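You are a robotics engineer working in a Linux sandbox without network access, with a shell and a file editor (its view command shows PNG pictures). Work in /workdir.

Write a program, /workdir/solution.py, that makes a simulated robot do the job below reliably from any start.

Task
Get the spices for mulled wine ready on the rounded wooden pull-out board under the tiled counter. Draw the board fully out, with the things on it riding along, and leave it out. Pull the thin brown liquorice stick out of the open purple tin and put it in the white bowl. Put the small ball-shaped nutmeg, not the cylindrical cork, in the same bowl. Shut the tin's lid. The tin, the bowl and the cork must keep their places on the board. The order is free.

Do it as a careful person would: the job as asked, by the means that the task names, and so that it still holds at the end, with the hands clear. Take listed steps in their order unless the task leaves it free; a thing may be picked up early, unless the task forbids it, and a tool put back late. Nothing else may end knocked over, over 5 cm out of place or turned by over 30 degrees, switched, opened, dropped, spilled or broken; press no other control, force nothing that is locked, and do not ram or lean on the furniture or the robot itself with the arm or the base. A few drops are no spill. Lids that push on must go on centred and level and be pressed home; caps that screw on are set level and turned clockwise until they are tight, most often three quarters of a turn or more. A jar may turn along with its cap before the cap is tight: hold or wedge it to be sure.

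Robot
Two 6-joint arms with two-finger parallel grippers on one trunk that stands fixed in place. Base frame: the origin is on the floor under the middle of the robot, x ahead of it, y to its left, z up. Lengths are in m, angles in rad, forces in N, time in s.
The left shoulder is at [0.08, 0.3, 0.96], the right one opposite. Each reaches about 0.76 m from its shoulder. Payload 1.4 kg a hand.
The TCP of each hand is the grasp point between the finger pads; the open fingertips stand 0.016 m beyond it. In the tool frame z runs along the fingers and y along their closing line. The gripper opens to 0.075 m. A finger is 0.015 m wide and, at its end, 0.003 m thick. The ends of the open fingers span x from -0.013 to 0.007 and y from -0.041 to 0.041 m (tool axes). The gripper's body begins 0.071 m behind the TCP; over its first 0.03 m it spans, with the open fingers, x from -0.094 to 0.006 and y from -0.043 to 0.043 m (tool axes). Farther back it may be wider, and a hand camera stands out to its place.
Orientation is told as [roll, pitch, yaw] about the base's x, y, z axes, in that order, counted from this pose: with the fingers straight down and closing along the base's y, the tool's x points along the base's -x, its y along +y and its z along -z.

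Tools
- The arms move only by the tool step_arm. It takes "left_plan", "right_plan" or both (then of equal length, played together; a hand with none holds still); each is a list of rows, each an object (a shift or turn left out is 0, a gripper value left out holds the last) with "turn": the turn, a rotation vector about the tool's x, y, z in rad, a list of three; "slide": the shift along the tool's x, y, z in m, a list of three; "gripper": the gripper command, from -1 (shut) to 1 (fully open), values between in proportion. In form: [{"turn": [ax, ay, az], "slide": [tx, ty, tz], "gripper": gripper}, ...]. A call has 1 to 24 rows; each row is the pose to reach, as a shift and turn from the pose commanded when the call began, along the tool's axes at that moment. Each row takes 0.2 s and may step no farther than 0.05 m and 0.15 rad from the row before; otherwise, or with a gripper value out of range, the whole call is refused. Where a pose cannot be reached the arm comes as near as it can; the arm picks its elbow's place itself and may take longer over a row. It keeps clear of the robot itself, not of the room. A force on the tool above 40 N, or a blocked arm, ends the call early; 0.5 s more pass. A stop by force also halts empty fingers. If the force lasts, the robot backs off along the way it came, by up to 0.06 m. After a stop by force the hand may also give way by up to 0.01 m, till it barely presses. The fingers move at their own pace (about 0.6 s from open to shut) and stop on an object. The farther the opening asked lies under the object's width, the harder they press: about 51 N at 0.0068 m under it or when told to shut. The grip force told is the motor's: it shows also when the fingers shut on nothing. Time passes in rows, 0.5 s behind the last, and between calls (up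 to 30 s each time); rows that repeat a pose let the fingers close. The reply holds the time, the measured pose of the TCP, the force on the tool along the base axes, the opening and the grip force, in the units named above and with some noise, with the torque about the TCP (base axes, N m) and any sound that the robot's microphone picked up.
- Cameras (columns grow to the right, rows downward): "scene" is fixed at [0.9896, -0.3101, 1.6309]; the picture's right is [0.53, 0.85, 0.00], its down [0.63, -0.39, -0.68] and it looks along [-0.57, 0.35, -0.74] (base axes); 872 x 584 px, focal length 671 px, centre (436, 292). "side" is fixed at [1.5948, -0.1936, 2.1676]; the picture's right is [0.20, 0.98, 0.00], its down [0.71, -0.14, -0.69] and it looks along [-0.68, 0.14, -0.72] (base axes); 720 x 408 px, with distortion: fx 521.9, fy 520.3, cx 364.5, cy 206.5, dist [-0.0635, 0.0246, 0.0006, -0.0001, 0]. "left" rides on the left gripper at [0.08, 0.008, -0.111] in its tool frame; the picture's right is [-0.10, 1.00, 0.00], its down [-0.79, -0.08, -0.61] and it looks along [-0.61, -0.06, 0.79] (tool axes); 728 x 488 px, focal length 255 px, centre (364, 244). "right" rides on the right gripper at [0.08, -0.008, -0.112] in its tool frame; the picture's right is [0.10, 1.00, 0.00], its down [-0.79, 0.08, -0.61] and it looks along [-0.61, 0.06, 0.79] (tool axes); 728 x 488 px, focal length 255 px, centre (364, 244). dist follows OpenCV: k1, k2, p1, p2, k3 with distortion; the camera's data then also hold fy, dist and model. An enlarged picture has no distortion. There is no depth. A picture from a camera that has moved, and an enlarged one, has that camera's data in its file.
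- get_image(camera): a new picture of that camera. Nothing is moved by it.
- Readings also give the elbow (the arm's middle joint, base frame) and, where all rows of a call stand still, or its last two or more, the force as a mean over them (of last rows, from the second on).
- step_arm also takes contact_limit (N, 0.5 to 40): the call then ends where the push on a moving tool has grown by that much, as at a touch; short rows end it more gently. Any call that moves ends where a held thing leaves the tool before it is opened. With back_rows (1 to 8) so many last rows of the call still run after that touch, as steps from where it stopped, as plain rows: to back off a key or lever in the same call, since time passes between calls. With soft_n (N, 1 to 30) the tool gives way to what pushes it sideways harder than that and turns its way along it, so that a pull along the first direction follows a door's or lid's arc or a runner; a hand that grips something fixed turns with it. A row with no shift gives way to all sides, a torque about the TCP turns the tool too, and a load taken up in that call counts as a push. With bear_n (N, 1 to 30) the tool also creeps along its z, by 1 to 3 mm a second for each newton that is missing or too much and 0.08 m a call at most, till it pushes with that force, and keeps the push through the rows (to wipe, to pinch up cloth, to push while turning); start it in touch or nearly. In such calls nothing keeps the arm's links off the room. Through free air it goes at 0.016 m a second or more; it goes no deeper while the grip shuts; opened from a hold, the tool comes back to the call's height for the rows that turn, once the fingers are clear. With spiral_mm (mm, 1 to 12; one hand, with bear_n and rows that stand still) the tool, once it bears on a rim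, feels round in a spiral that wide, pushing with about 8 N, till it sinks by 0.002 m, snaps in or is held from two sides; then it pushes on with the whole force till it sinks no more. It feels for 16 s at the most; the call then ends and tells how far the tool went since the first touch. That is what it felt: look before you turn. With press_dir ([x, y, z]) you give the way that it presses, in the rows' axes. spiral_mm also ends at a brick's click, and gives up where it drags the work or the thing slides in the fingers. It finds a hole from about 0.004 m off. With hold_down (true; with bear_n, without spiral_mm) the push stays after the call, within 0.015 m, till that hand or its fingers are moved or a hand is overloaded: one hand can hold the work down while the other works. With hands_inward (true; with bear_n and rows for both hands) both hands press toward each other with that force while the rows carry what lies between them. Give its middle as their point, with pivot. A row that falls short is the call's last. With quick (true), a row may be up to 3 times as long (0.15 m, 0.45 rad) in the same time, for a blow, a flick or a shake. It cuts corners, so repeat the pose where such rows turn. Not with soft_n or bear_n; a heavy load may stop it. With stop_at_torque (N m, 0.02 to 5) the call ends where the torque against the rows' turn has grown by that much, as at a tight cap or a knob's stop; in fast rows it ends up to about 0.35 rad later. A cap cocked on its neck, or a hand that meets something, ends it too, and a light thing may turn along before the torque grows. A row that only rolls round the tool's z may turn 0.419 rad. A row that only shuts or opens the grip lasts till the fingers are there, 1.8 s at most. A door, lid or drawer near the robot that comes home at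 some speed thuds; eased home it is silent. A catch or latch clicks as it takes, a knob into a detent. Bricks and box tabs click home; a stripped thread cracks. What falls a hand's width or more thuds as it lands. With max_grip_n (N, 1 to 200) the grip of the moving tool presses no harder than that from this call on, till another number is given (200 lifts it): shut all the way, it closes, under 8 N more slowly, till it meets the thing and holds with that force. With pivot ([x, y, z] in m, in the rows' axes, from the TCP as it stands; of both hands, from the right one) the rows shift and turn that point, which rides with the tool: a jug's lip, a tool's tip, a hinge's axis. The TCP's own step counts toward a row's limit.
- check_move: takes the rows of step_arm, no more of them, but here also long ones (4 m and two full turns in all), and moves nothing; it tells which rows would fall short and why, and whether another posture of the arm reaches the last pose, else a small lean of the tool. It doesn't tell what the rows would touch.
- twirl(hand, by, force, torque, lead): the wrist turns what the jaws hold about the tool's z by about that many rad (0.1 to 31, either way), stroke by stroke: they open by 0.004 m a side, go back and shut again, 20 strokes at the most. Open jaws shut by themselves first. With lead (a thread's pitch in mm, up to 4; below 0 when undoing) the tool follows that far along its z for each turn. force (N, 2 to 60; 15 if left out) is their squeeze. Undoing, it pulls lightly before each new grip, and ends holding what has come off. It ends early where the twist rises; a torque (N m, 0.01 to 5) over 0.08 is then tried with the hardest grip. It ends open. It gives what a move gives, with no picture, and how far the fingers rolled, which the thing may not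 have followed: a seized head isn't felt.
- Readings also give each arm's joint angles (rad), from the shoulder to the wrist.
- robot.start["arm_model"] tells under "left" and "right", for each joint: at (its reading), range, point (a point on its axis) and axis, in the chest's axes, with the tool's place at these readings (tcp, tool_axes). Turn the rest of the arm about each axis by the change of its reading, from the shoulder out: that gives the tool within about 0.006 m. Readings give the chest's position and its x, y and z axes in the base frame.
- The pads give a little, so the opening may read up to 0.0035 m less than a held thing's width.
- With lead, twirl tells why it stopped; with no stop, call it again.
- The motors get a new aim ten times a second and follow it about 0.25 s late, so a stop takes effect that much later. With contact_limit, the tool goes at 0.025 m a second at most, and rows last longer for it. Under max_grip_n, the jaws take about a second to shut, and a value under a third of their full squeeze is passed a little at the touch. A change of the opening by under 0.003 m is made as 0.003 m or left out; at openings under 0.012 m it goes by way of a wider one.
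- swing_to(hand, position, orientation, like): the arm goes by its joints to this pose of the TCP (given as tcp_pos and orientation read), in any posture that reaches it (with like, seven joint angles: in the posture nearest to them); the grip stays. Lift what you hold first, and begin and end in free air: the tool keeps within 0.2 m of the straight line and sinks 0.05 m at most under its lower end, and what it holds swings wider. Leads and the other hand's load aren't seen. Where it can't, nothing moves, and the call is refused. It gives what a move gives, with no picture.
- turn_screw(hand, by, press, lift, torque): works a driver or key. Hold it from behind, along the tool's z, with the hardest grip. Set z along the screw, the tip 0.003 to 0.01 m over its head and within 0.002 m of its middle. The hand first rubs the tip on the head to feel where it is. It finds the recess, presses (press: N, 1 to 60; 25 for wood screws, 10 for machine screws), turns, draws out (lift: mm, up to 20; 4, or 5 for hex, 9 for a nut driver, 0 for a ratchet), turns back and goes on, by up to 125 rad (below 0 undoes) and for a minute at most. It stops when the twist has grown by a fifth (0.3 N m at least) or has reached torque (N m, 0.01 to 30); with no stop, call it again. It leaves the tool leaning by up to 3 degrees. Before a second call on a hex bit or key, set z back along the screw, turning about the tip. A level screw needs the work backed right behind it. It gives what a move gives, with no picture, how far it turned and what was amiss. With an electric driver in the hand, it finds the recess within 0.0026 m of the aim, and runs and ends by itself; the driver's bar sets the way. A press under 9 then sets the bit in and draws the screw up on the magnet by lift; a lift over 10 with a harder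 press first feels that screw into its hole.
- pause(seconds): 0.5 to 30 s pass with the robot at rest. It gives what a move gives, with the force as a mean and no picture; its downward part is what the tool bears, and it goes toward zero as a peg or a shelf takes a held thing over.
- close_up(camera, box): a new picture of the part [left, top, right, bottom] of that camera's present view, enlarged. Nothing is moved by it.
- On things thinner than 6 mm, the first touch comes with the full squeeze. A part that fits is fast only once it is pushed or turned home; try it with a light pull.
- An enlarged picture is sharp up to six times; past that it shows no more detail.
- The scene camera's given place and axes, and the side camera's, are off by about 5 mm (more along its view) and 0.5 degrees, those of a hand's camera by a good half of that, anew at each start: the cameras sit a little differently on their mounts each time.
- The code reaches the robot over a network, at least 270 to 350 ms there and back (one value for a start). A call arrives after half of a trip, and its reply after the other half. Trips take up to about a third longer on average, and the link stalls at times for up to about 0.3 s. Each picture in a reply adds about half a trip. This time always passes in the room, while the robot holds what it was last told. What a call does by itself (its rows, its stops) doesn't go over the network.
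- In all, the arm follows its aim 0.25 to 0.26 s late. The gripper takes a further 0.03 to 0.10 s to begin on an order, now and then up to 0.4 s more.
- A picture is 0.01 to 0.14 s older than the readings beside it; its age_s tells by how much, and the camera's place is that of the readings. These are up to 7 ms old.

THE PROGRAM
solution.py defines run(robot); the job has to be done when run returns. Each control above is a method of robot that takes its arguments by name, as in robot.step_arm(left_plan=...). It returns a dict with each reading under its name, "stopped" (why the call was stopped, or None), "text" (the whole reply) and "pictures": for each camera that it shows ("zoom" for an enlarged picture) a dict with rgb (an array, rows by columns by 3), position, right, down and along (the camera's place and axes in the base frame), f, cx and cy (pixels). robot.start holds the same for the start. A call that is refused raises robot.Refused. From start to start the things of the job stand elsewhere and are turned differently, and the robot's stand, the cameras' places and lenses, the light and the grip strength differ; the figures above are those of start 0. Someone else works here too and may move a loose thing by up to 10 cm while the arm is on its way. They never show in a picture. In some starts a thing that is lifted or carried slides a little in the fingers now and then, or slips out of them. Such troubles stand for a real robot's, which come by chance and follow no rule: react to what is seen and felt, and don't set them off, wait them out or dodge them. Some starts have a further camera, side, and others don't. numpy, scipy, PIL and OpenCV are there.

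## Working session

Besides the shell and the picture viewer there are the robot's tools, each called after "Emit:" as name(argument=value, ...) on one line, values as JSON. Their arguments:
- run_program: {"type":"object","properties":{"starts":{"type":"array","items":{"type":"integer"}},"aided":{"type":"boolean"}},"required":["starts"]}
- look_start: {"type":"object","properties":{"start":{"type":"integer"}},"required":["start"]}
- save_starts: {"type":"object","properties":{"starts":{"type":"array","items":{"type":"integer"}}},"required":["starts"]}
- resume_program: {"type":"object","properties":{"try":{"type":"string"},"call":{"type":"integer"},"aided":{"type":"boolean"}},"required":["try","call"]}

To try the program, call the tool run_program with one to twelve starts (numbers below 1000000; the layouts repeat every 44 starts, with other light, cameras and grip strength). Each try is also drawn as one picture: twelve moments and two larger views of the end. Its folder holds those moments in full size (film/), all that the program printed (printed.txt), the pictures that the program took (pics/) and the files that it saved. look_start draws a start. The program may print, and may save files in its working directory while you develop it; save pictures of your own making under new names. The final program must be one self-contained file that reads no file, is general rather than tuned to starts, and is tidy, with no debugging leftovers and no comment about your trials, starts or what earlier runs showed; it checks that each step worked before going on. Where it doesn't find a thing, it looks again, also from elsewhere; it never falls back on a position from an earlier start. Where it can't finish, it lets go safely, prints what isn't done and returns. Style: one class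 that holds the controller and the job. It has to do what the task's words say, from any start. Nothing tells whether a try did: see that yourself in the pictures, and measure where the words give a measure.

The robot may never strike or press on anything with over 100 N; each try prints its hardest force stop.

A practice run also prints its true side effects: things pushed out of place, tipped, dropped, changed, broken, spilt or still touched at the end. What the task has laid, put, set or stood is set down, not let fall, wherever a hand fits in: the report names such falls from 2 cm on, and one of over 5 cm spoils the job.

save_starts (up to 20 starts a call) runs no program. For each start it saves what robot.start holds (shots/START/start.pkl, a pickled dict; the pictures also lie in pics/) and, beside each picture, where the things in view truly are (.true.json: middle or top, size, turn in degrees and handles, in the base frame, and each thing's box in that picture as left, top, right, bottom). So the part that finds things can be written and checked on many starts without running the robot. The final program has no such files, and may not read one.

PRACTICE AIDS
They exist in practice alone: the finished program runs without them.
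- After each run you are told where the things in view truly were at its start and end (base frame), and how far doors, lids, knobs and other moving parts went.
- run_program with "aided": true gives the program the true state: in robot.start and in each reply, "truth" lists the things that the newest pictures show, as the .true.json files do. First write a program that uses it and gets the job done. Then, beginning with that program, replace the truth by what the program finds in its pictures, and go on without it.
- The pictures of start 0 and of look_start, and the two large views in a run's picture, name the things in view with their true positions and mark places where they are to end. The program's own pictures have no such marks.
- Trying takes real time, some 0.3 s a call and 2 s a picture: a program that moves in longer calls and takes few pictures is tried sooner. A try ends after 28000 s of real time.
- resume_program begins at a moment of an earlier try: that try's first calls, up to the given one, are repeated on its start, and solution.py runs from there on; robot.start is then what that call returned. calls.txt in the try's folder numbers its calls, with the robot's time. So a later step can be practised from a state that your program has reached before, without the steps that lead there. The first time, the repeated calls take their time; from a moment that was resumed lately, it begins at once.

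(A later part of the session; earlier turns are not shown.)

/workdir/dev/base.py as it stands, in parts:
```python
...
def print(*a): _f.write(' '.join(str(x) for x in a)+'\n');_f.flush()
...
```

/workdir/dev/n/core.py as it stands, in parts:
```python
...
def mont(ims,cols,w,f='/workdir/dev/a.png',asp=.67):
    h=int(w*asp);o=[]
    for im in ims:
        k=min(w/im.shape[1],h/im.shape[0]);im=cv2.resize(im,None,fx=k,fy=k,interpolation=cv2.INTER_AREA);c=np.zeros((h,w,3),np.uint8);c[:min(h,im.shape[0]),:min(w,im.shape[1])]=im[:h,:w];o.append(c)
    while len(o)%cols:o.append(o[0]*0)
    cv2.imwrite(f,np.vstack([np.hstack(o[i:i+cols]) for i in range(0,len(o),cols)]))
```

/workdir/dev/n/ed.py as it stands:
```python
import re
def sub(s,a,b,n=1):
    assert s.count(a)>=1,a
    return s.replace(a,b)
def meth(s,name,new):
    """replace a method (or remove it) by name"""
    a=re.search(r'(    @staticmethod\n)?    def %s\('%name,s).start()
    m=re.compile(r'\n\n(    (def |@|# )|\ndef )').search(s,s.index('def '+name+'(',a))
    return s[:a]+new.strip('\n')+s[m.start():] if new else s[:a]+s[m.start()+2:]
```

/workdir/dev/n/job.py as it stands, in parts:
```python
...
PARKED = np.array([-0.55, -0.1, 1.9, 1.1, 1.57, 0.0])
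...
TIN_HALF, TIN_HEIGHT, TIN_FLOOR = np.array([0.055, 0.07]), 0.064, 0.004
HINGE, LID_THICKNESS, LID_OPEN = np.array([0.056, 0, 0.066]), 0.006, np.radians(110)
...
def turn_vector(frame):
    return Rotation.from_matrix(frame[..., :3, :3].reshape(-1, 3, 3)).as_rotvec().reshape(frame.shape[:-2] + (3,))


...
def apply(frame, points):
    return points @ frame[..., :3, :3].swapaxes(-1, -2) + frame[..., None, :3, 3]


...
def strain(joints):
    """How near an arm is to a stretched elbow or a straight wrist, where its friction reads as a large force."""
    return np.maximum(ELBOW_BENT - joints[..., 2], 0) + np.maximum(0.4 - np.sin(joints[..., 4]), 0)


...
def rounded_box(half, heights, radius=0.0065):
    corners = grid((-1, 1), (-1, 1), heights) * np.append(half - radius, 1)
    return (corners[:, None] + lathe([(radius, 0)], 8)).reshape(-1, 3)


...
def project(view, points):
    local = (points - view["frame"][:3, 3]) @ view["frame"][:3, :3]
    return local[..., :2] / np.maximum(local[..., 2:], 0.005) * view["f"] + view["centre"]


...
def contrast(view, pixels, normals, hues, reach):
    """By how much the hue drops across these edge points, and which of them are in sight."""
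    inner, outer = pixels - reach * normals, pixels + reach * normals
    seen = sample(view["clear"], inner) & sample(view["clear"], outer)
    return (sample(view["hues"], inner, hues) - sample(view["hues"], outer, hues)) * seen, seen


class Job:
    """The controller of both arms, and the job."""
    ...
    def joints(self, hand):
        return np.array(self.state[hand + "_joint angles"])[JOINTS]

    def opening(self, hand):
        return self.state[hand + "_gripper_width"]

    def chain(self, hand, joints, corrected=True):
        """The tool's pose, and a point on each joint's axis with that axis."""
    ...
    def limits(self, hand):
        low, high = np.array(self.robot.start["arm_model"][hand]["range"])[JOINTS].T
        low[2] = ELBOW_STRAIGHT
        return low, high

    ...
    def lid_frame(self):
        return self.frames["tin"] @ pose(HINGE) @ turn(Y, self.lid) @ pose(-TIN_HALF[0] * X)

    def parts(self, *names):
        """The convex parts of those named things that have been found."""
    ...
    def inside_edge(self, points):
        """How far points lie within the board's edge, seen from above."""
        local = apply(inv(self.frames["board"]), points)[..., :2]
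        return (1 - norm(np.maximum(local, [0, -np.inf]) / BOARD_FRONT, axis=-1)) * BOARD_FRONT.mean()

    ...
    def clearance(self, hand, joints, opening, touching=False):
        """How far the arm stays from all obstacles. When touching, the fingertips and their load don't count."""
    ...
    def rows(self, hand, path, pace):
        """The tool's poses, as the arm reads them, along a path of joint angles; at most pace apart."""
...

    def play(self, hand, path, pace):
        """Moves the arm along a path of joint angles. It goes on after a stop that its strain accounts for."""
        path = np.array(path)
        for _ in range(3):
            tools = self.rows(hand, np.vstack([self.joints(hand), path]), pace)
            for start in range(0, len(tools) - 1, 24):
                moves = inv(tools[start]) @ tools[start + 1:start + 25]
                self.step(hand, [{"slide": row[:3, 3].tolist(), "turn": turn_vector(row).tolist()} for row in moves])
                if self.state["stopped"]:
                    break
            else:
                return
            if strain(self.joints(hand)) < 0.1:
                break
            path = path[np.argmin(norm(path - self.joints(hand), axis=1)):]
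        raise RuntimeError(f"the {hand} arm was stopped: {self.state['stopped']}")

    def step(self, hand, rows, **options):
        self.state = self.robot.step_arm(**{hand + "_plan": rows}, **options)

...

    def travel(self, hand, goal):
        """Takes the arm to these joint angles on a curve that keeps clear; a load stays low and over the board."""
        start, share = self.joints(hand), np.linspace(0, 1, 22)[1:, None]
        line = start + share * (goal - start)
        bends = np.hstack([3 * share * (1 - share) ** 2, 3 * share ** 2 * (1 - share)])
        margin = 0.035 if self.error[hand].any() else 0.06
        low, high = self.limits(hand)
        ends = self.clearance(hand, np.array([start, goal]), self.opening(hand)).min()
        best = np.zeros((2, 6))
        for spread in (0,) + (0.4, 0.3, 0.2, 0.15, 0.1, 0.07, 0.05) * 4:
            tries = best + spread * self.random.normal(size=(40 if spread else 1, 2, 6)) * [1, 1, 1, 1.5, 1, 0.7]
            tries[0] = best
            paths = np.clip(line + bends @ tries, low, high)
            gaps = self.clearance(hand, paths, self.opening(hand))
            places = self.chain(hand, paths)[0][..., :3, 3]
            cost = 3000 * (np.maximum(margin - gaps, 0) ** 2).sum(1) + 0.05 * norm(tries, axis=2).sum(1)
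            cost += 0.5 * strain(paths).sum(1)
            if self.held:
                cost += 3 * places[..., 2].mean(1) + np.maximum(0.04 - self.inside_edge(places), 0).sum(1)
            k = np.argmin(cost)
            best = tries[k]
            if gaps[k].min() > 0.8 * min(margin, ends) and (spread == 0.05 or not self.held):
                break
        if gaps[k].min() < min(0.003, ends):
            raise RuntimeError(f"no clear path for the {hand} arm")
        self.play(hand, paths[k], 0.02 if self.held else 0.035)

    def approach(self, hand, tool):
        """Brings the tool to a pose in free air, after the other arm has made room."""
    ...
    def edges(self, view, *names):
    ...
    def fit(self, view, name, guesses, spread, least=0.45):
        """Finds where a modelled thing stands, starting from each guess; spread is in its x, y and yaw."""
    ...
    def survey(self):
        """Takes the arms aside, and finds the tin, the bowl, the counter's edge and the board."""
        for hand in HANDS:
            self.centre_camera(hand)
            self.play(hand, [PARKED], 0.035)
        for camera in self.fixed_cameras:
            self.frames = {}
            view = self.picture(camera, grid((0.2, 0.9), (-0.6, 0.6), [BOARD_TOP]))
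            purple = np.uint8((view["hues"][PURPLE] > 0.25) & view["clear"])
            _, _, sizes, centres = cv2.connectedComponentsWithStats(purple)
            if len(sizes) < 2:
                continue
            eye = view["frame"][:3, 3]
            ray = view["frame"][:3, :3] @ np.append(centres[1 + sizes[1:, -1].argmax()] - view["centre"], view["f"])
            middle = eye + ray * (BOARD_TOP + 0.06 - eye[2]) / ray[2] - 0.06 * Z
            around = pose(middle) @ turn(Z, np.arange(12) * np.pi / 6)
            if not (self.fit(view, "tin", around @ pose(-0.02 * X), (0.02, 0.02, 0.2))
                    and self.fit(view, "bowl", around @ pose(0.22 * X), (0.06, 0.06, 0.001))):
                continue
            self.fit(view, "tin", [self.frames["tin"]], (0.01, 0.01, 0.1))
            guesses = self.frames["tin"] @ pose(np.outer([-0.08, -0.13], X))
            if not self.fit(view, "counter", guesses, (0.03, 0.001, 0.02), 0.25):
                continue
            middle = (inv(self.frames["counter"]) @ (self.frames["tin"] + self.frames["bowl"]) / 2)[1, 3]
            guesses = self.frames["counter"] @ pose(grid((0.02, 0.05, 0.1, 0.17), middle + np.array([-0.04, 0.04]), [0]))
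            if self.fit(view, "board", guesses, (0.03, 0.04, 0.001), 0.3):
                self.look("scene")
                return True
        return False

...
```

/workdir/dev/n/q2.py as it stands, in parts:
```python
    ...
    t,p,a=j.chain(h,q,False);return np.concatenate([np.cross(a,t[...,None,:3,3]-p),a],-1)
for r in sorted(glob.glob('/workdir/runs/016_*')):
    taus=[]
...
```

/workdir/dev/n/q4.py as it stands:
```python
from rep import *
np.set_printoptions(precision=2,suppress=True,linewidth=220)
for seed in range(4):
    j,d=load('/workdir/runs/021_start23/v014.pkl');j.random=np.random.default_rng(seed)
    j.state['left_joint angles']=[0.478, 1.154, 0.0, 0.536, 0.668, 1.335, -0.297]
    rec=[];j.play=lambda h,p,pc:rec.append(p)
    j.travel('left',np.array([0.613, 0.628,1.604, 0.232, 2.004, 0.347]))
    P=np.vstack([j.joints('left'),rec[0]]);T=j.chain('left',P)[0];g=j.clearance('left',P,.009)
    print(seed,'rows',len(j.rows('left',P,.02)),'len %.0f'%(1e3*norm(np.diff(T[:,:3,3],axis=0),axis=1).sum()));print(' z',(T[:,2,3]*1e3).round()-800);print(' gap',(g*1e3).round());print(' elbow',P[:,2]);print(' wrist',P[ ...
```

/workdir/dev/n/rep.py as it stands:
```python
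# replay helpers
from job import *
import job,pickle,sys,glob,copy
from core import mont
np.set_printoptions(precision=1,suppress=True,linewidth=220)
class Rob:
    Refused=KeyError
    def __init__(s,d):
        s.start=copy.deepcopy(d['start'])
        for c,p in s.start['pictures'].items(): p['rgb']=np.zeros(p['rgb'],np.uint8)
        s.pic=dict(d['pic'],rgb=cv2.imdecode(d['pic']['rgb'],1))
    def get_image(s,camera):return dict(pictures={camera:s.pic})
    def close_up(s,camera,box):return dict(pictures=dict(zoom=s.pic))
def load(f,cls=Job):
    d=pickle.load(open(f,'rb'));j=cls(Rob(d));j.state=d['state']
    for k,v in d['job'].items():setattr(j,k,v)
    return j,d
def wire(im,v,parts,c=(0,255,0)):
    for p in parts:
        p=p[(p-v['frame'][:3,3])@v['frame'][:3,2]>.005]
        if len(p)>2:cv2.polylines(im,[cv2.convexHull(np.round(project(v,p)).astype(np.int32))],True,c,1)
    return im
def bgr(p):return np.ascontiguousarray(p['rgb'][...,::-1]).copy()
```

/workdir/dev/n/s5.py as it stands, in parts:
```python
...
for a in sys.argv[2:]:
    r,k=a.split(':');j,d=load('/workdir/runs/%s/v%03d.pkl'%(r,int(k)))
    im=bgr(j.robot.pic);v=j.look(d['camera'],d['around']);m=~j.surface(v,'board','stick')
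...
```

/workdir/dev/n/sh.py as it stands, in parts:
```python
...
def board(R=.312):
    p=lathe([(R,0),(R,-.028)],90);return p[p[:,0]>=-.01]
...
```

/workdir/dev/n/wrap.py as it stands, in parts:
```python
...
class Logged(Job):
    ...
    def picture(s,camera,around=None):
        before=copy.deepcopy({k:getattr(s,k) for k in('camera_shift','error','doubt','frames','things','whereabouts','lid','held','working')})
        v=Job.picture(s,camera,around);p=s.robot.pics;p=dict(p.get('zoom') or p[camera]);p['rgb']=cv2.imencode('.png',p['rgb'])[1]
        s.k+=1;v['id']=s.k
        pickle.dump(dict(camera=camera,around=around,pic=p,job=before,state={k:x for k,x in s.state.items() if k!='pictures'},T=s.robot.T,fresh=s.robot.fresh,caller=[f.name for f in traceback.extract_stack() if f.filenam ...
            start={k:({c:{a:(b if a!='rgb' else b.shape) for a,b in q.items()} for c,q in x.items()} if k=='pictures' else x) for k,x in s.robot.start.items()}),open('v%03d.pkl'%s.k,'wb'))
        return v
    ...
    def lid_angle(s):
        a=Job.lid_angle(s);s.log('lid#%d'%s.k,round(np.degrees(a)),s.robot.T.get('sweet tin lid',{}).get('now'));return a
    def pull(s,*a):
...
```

```bash
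cd /workdir/dev/n; cp job.py job_v3.py; python3 - <<'E'
from ed import *
s=open('job.py').read()
s=meth(s,'rows','''
    def strides(self, hand, paths):
        """The length of each step along paths of joint angles, in which turns and the joints' own ways count."""
        tools = self.chain(hand, paths)[0]
        steps = inv(tools[..., :-1, :, :]) @ tools[..., 1:, :, :]
        return np.maximum.reduce([norm(steps[..., :3, 3], axis=-1), 0.25 * norm(turn_vector(steps), axis=-1),
                                  0.25 * np.abs(np.diff(paths, axis=-2)).max(-1)])

    def subdivide(self, hand, path, pace):
        """The way from the arm's present joint angles along a path, in even steps no longer than pace."""
        def resample(joints, run, count):
            return np.stack([np.interp(np.linspace(0, run[-1], count + 1), run, angles) for angles in joints.T], 1)

        path = np.vstack([self.joints(hand), path])
        path = resample(path, np.arange(len(path)), 8 * len(path) + 24)
        run = np.append(0, np.cumsum(self.strides(hand, path)))
        return resample(path, run, int(run[-1] / pace) + 1)
''')
s=meth(s,'play','''
    def play(self, hand, path, pace):
        """Moves the arm along a path in short stretches, each of which makes up for the lag of the one before.

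        It goes on after a stop that the arm's strain accounts for.
        """
        path, stops = self.subdivide(hand, path, pace)[1:], 0
        while len(path):
            count = int(np.ceil(len(path) / np.ceil(len(path) / 8)))
            tools = self.chain(hand, self.subdivide(hand, path[:count], pace)[:25], False)[0]
            moves = inv(tools[0]) @ tools[1:]
            self.step(hand, [{"slide": move[:3, 3].tolist(), "turn": turn_vector(move).tolist()} for move in moves])
            if self.state["stopped"]:
                stops += 1
                if stops > 2 or strain(self.joints(hand)) < 0.1:
                    raise RuntimeError(f"the {hand} arm was stopped: {self.state['stopped']}")
                count = np.argmin(norm(path[:count] - self.joints(hand), axis=1))
            path = path[count:]
''')
s=meth(s,'travel','''
    def travel(self, hand, goal):
        """Takes the arm to these joint angles on a short curve that keeps clear; a load stays over the board."""
        start, share = self.joints(hand), np.linspace(0, 1, 25)[:, None]
        line = start + share * (goal - start)
        bends = np.hstack([3 * share * (1 - share) ** 2, 3 * share ** 2 * (1 - share)])
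        margin = 0.045 if self.error[hand].any() else 0.06
        low, high = self.limits(hand)
        best = np.zeros((2, 6))
        for spread in (0,) + (0.4, 0.3, 0.2, 0.14, 0.1, 0.07, 0.05, 0.03) * 4:
            noise = spread * self.random.normal(size=(40 if spread else 1, 2, 6)) * [0.7, 1, 1.3, 1.5, 1, 0.7]
            tries = best + noise * (self.random.random(noise.shape) < 0.6)
            tries[0] = best
            paths = np.clip(line + bends @ tries, low, high)
            gaps = self.clearance(hand, paths, self.opening(hand))
            toll = 1 + 20 * np.maximum(1 - gaps / margin, 0) ** 2 + 500 * np.maximum(0.01 - gaps, 0) + 5 * strain(paths)
            if self.held:
                toll += 20 * np.maximum(0.04 - self.inside_edge(self.chain(hand, paths)[0][..., :3, 3]), 0)
            cost = ((toll[:, 1:] + toll[:, :-1]) * self.strides(hand, paths)).sum(1) + 0.02 * norm(tries, axis=2).sum(1)
            k = np.argmin(cost)
            best, gaps = tries[k], gaps[k]
            ends = min(gaps[0], gaps[-1])
            if gaps.min() >= margin if spread == 0 else spread == 0.03 and gaps.min() > 0.9 * min(margin, ends):
                break
        if gaps.min() < min(0.005, ends):
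            raise RuntimeError(f"no clear path for the {hand} arm")
        self.play(hand, paths[k, 1:], 0.014 if self.held else 0.028)
''')
s=sub(s,"self.play(hand, [PARKED], 0.035)","self.play(hand, [PARKED], 0.028)")
open('job.py','w').write(s)
s=open('q4.py').read().replace("j.rows('left',P,.02)","j.subdivide('left',P,.014)");open('q4.py','w').write(s)
E
export OMP_NUM_THREADS=1 OPENBLAS_NUM_THREADS=1; time python3 q4.py
```

```text
0 rows 23 len 225
 z [111. 120. 128. 135. 141. 146. 149. 152. 155. 156. 157. 157. 156. 155. 152. 149. 146. 141. 135. 128. 120. 111. 100.  88.  75.]
 gap [28. 38. 43. 41. 48. 50. 52. 57. 63. 65. 65. 64. 63. 62. 60. 58. 56. 53. 51. 49. 46. 43. 40. 37. 32.]
 elbow [0.54 0.59 0.64 0.7  0.75 0.81 0.86 0.91 0.97 1.02 1.07 1.12 1.17 1.22 1.26 1.31 1.35 1.39 1.43 1.47 1.5  1.53 1.56 1.58 1.6 ]
 wrist [0.67 0.7  0.72 0.73 0.74 0.75 0.75 0.75 0.74 0.73 0.71 0.69 0.67 0.65 0.62 0.59 0.55 0.52 0.48 0.44 0.4  0.36 0.32 0.28 0.23]
1 rows 26 len 316
 z [111. 134. 151. 164. 174. 180. 183. 184. 184. 181. 178. 173. 168. 161. 154. 147. 139. 131. 122. 114. 105.  97.  89.  82.  75.]
 gap [ 28.  44.  57.  66.  69.  82.  94. 101. 105. 106. 105. 103. 103. 101.  98.  93.  87.  79.  71.  65.  58.  50.  43.  37.  32.]
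 elbow [0.54 0.66 0.77 0.88 0.97 1.05 1.12 1.18 1.24 1.28 1.32 1.36 1.39 1.41 1.43 1.45 1.47 1.48 1.5  1.51 1.53 1.54 1.56 1.58 1.6 ]
 wrist [0.67 0.67 0.67 0.67 0.67 0.67 0.67 0.66 0.66 0.65 0.64 0.63 0.62 0.61 0.59 0.57 0.55 0.52 0.49 0.46 0.42 0.38 0.34 0.29 0.23]
2 rows 22 len 216
 z [111. 120. 127. 133. 138. 142. 146. 148. 149. 149. 148. 147. 144. 141. 138. 134. 129. 124. 118. 112. 105.  98.  91.  83.  75.]
 gap [28. 35. 40. 44. 48. 49. 52. 53. 54. 53. 53. 52. 49. 43. 42. 44. 46. 48. 49. 48. 46. 44. 41. 37. 32.]
 elbow [0.54 0.57 0.61 0.65 0.7  0.75 0.8  0.85 0.91 0.96 1.02 1.08 1.13 1.19 1.24 1.3  1.35 1.39 1.44 1.48 1.51 1.54 1.57 1.59 1.6 ]
 wrist [0.67 0.64 0.62 0.6  0.58 0.57 0.55 0.54 0.52 0.51 0.5  0.49 0.48 0.46 0.45 0.44 0.42 0.41 0.39 0.37 0.35 0.32 0.3  0.27 0.23]
3 rows 22 len 246
 z [111. 124. 134. 143. 150. 155. 159. 162. 164. 164. 164. 163. 161. 158. 155. 150. 145. 140. 133. 125. 117. 108.  97.  87.  75.]
 gap [28. 37. 44. 51. 56. 60. 63. 64. 66. 63. 58. 59. 62. 63. 64. 63. 63. 62. 59. 57. 54. 49. 43. 37. 32.]
 elbow [0.54 0.6  0.65 0.71 0.76 0.82 0.87 0.91 0.96 1.01 1.05 1.09 1.13 1.17 1.21 1.25 1.29 1.33 1.37 1.41 1.45 1.48 1.52 1.56 1.6 ]
 wrist [0.67 0.65 0.64 0.63 0.62 0.61 0.61 0.6  0.6  0.6  0.59 0.59 0.58 0.57 0.56 0.55 0.53 0.51 0.49 0.46 0.43 0.39 0.34 0.29 0.23]
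real	0m6.129s
user	0m5.573s
sys	0m0.552s
```

```bash
cd /workdir/dev/n; grep -h "lid#" ../../runs/021_start2[04]/log.txt; sed -n '/> pick stick/,/> shut_lid/p' ../../runs/021_start16/log.txt | cut -c1-200;  sed -n '/> shut_lid/,$p' ../../runs/021_start16/log.txt | cut -c1-200 | head -50; cat > s6.py <<'E'
from rep import *
ims=[]
for a in sys.argv[2:]:
    r,k=a.split(':');j,d=load('/workdir/runs/%s/v%03d.pkl'%(r,int(k)))
    im=bgr(j.robot.pic);v=j.picture('scene',d['around']);t0=j.frames['tin'].copy()
    wire(im,v,j.parts('tin'),(0,255,255))
    j.lid=j.lid_angle();wire(im,v,j.parts('tin'))
    cv2.putText(im,a+' lid %.0f'%np.degrees(j.lid),(4,24),0,.7,(0,255,255),2);ims.append(im)
c=int(sys.argv[1]);mont(ims,c,min(728,1500//c))
E
```

```text
 78 126.2   lid#14 110 109.9
 90 155.2   lid#16 4 -0.0
101 178.1   lid#18 4 -0.0
111 199.8   lid#20 4 -0.0
121 222.4   lid#22 4 -0.0
193 353.3   lid#40 0 -0.0
 75 125.8   lid#13 110 110.0
 86 152.8   lid#15 20 -0.0
 97 175.2   lid#17 20 -0.0
107 196.5   lid#19 20 -0.0
118 218.8   lid#21 20 -0.0
215 395.9   lid#42 0 -0.0
 48  68.4  > pick stick
 48  68.4   plan right stick tin -inf 
 48  68.4   plan left stick tin 10 tilt 21
 48  68.4   bowlplan left 12
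 50  73.3   look#9 left 131/133 OK d [-6.2  7.1 13.3] [-0.5 -2.1  0.4] err [-0.2 -1.7 -0.8  0.4  0.5 -0. ] [-4.7  3.6  1.1]
 54  78.2   look#10 left 165/176 OK d [-2.2 -6.  -2. ] [-0.8  0.  -0.6] err [ 0.2 -0.4 -1.4 -0.8 -0.1 -0. ] [-10.8   6.7   2.4]
 55  80.3   grip left 0.026 -> 0.0257 F [-1.6  1.1 -1.2]
 55  80.3   plan left stick tin 10 tilt 21
 58  85.4   look#11 left 150/203 OK d [-0.   7.  -2.9] [ 0.6 -0.4  0.4] err [-0.5  0.4 -1.5 -1.5  0.5 -0.5] [-16.6   9.1   4. ]
 58  85.4     rec stick tin nears:0.56 tin:0.56 bow:0.00 boa:0.27 err [ 2. -2.  0.] dyaw 0 
 65  97.2   press 2 d [-0.2  0.1 -0.8] tips 809.1 F [0.1 1.  5. ]
 66  99.3   grip left 0.000 -> 0.0092 F [ 1.  -1.1  5.1]
 66  99.3   grasp miss [-5.6 -1.8 -4.1] [ 0.2 -0.4  0. ]
 68 102.8  > put_down left
 68 102.8   bowlplan left 9
 69 109.4   travel left gap 24 (ends 35 24) miss [-0.3 -2.9 14.7]
 72 111.7   look#12 scene 72/88 True dtin [ 1.9 -0.5] off [5.2 4.5]
 78 120.0   grip left 0.023 -> 0.0232 F [ 2.5 -2.1  0.2]
 79 122.2  > locate stick
 80 122.2   look#13 left 120/224 NOMATCH d [0. 0. 0.] [ 0.  0. -0.] err [-0.5  0.4 -1.5 -1.5  0.5 -0.5] [-16.6   9.1   4. ]
 80 122.2     rec stick bowl nears:0.56 tin:0.00 bow:0.56 boa:0.35 err [3. 4. 5.] dyaw 1 
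 80 122.2  > shut_lid
 80 122.2  > shut_lid
 82 128.9   lid#14 110 110.0
 84 134.5   look#15 right 67/146 NOMATCH d [0. 0. 0.] [ 0.  0. -0.] err [-0.   0.1  0.   2.9  0.5 -1.8] [ 3.3 -3.2  1.3]
 86 137.2   look#16 right 72/116 OK d [2.6 1.4 1.9] [ 0.4 -0.4 -0. ] err [-0.1  0.3 -0.2  2.3  0.4 -1.8] [ 3.3 -3.3  2.9]
 87 139.2   grip right 0.000 -> 0.0000 F [-3.4 -2.6 -1.3]
 89 147.9   !! right None ['heard: thud'] F [-3.8 -4.2  2.1]
 91 151.9   press 9 d [11.1 13.8 -1.6] tips 883.0 F [-0.8 -0.8  5.9]
 92 153.7  > shut_lid
 93 158.6   travel right gap 16 (ends 17 157) miss [ 4.2 -3.6 12.2]
 94 158.6   lid#17 0 -0.0
 94 158.6  > locate nutmeg
 95 158.6   look#18 scene 94/106 True dtin [-0.7 -0.1] off [5.7 5.1]
 95 158.6     rec nutmeg board nearn:0.51 nearc:0.20 tin:0.00 bow:0.21 boa:0.51 nearc:0.20 err [ 0. -3.  1.] 
 95 158.6  > pick nutmeg
 95 158.6   plan right nutmeg board 11 tilt 29
 95 158.6   bowlplan right 12
 95 158.6   plan left nutmeg board 11 tilt 29
 95 158.6   bowlplan left 7
 98 165.2   look#19 left 167/189 OK d [-3.1 -1.6 -0.8] [-0.2  0.7 -0.5] err [-0.4  0.5 -1.6 -0.9 -0.1 -0.6] [-16.8   8.6   3.6]
 99 167.1   grip left 0.046 -> 0.0462 F [-3.   1.5 -0.4]
 99 167.1   plan left nutmeg board 11 tilt 29
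102 172.5   look#20 left 124/205 OK d [-0.4 -7.1 -0.1] [-1.5 -0.1 -0.1] err [-0.1  1.  -2.3 -1.7 -1.  -0.3] [-19.    9.9   3.4]
102 172.5     rec nutmeg board nearn:0.60 nearc:0.27 tin:0.13 bow:0.11 boa:0.60 nearc:0.26 err [-7. -1.  1.] 
110 184.9   press 2 d [ 1.1 -0.7 -2.5] tips 804.2 F [-1.1 -0.7  5.4]
111 187.4   grip left 0.000 -> 0.0194 F [-2.4  3.   3.6]
111 187.4   grasp miss [-1.2 -4.  -1.9] [ 0.8 -0.3 -0.2]
113 190.5  > put_down left
113 190.5   bowlplan left 7
114 195.1   travel left gap 32 (ends 33 32) miss [ 2.  -3.2 14.2]
116 196.4   look#21 scene 49/65 True dtin [0.8 0.6] off [6.5 5.7]
119 201.7   grip left 0.033 -> 0.0335 F [ 0.4 -1.   1.3]
120 203.7  > locate nutmeg
121 203.7   look#22 left 155/219 OK d [ 1.9 -1.3  1.9] [ 0.2 -0.2 -0.9] err [-0.2  0.5 -1.8 -2.1 -1.  -1.4] [-18.1   7.3   3.3]
121 203.7     rec nutmeg bowl nearn:0.45 tin:0.14 bow:0.45 boa:0.21 err [-14.  -4.   8.] 
121 203.7  > locate stick
122 203.7   look#23 left 169/225 OK d [-0.3 -0.5 -0.1] [ 0.1 -0.1 -0. ] err [-0.2  0.5 -1.8 -2.1 -0.9 -1.4] [-18.1   6.9   3.5]
122 203.7     rec stick bowl nears:0.56 tin:0.11 bow:0.56 boa:0.30 err [-4. -4.  7.] dyaw 0 
122 203.7  > draw_board
124 211.2   look#24 scene 85/95 True dtin [-0.  -0.5] off [6.5 5.1]
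124 211.2  > locate stick
125 211.2   look#25 scene 85/95 True dtin [-0.  0.] off [6.5 5.1]
125 211.2     rec stick bowl nears:0.43 tin:0.03 bow:0.43 boa:0.28 err [ 9. -9. 19.] dyaw -2 
125 211.2  > shut_lid
126 211.2   lid#26 0 -0.0
126 211.2  > locate nutmeg
127 211.2   look#27 scene 85/95 True dtin [-0.  0.] off [6.5 5.1]
127 211.2     rec nutmeg bowl nearn:0.49 tin:0.01 bow:0.47 boa:0.24 err [ 2. -3.  6.] 
127 211.2  > locate stick
128 211.2   look#28 scene 85/95 True dtin [0. 0.] off [6.5 5.2]
128 211.2     rec stick bowl nears:0.45 tin:0.01 bow:0.44 boa:0.29 err [10. -8. 19.] dyaw -1 
```

```bash
cd /workdir/dev/n; export OMP_NUM_THREADS=1 OPENBLAS_NUM_THREADS=1; python3 s6.py 2 021_start20:16 021_start24:15 021_start23:17 021_start23:34; cp ../a.png ../b.png; python3 s2.py 2 021_start16:11 021_start16:12 021_start16:13 021_start16:14 021_start16:15 021_start16:16
```

```text
(no output)
```

View /workdir/dev/b.png

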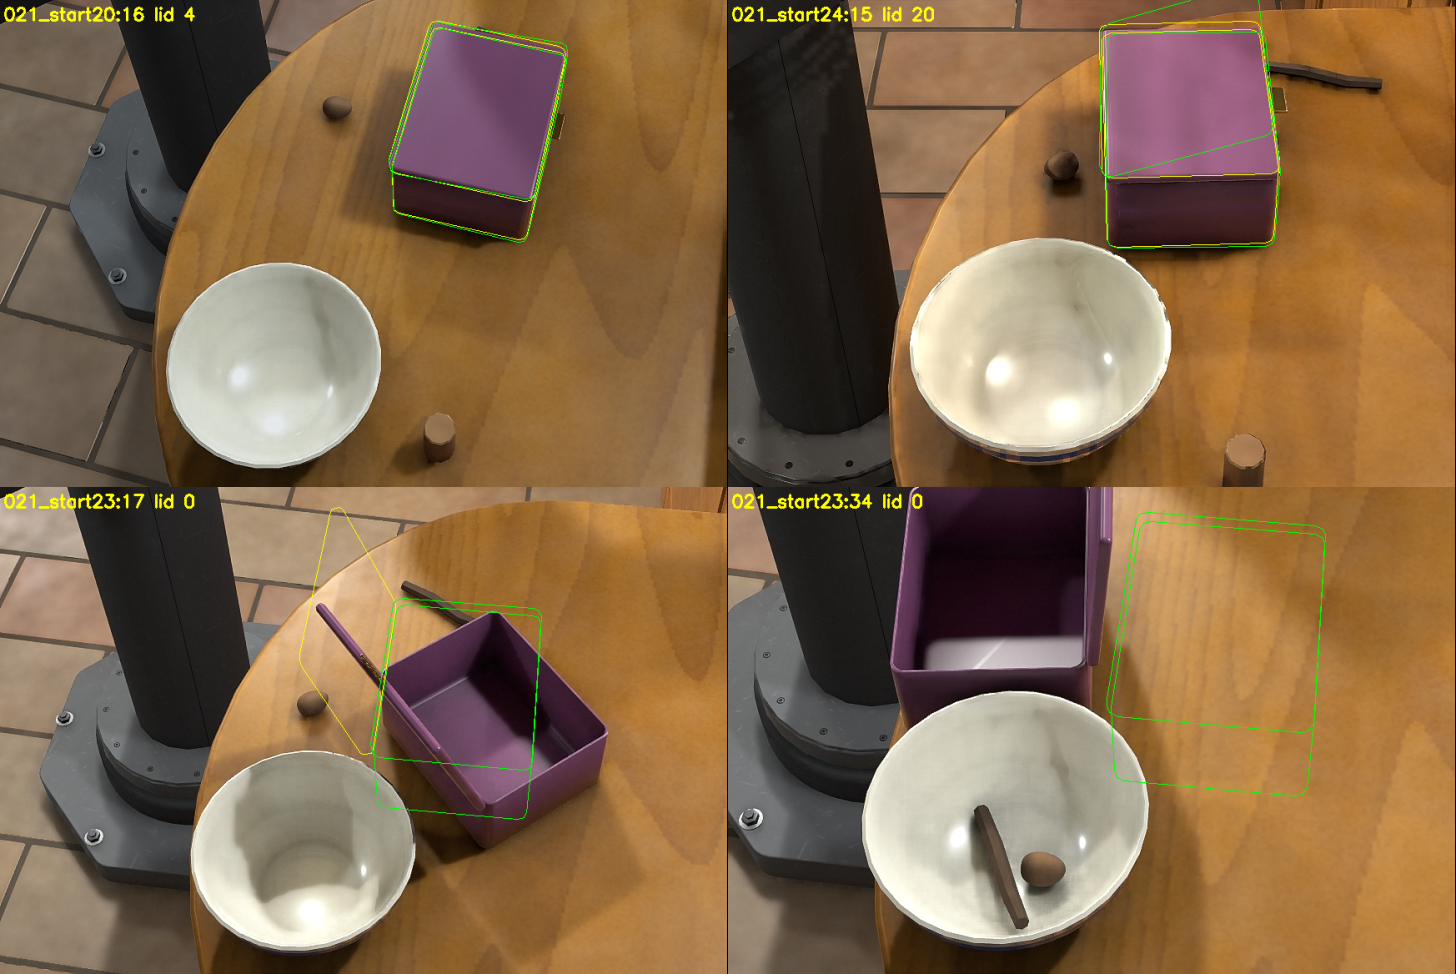

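View /workdir/dev/a.png

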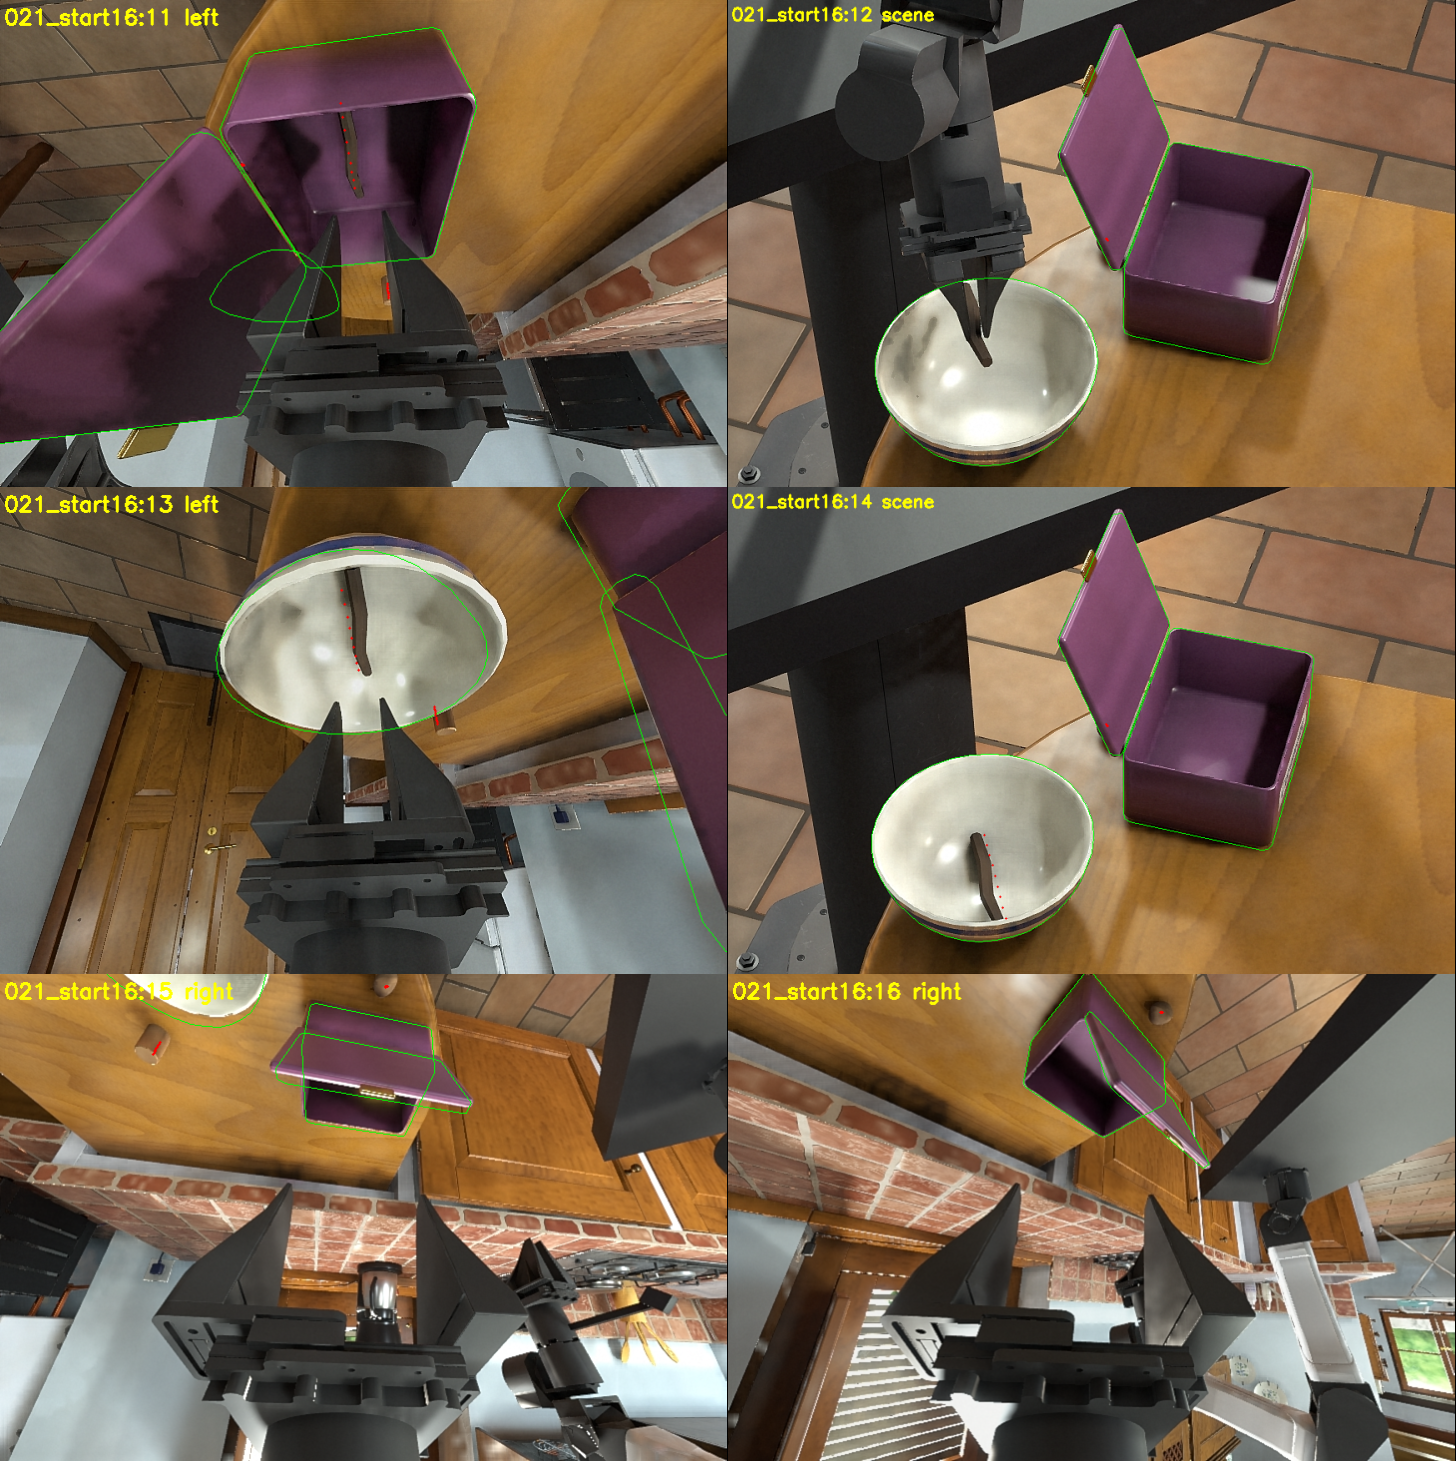

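```bash
cd /workdir/dev/n; cat > q5.py <<'E'
from rep import *
import job
D=[]
for r in sorted(glob.glob('/workdir/runs/021_*')+glob.glob('/workdir/runs/016_*')):
    if r.endswith('t23'):continue
    got={}
    for f in sorted(glob.glob(r+'/v*.pkl')):
        d=pickle.load(open(f,'rb'))
        if d['caller'][-1]=='lid_angle' or 'lid_angle' in d['caller']: got.setdefault(d['T']['sweet tin lid']['now']<5,f)
    for shut,f in got.items():
        j,d=load(f);j.lid=0. if shut else LID_OPEN;v=j.picture('scene',d['around']);D.append((shut,j,v,j.frames['tin'].copy()))
print(len(D))
orig=Job.parts
def mk(dx,dy,lo,hi,rad):
    def parts(s,*n):
        p=orig(s,*n)
        if 'tin' in n and 'tin' in s.frames:p[-1]=apply(s.lid_frame(),rounded_box(TIN_HALF+[dx,dy],(lo,hi),rad))
        return p
    return parts
for P in [(.001,0,0,.006,.0065),(0,0,0,.004,.0065),(0,0,0,.003,.0065),(0,-.001,0,.004,.0065),(0,-.001,0,.002,.0065),(-.001,-.001,0,.003,.0065),(0,-.002,0,.003,.0065),(.001,0,0,.003,.0065),(.001,-.001,0,.003,.0065)]:
    Job.parts=mk(*P);o={0:[],1:[]}
    for shut,j,v,t in D:
        j.frames['tin']=t;j.fit(v,'tin',[t],(.012,.012,.05))
        p,n,h=j.edges(v,'tin');dr,se=contrast(v,project(v,p),n,h,2.5);o[shut].append(np.clip(dr,0,.3)[se].mean())
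    print(P,'open %.4f min %.3f  shut %.4f min %.3f'%(np.mean(o[0]),min(o[0]),np.mean(o[1]),min(o[1])))
E
export OMP_NUM_THREADS=1 OPENBLAS_NUM_THREADS=1; python3 q5.py
```

```text
38
(0.001, 0, 0, 0.006, 0.0065) open 0.2486 min 0.192  shut 0.2243 min 0.132
(0, 0, 0, 0.004, 0.0065) open 0.2442 min 0.201  shut 0.2555 min 0.191
(0, 0, 0, 0.003, 0.0065) open 0.2444 min 0.195  shut 0.2539 min 0.196
(0, -0.001, 0, 0.004, 0.0065) open 0.2446 min 0.203  shut 0.2517 min 0.186
(0, -0.001, 0, 0.002, 0.0065) open 0.2324 min 0.180  shut 0.2453 min 0.186
(-0.001, -0.001, 0, 0.003, 0.0065) open 0.2352 min 0.192  shut 0.2392 min 0.186
(0, -0.002, 0, 0.003, 0.0065) open 0.2349 min 0.192  shut 0.2486 min 0.185
(0.001, 0, 0, 0.003, 0.0065) open 0.2452 min 0.193  shut 0.2445 min 0.161
(0.001, -0.001, 0, 0.003, 0.0065) open 0.2406 min 0.195  shut 0.2397 min 0.157
```

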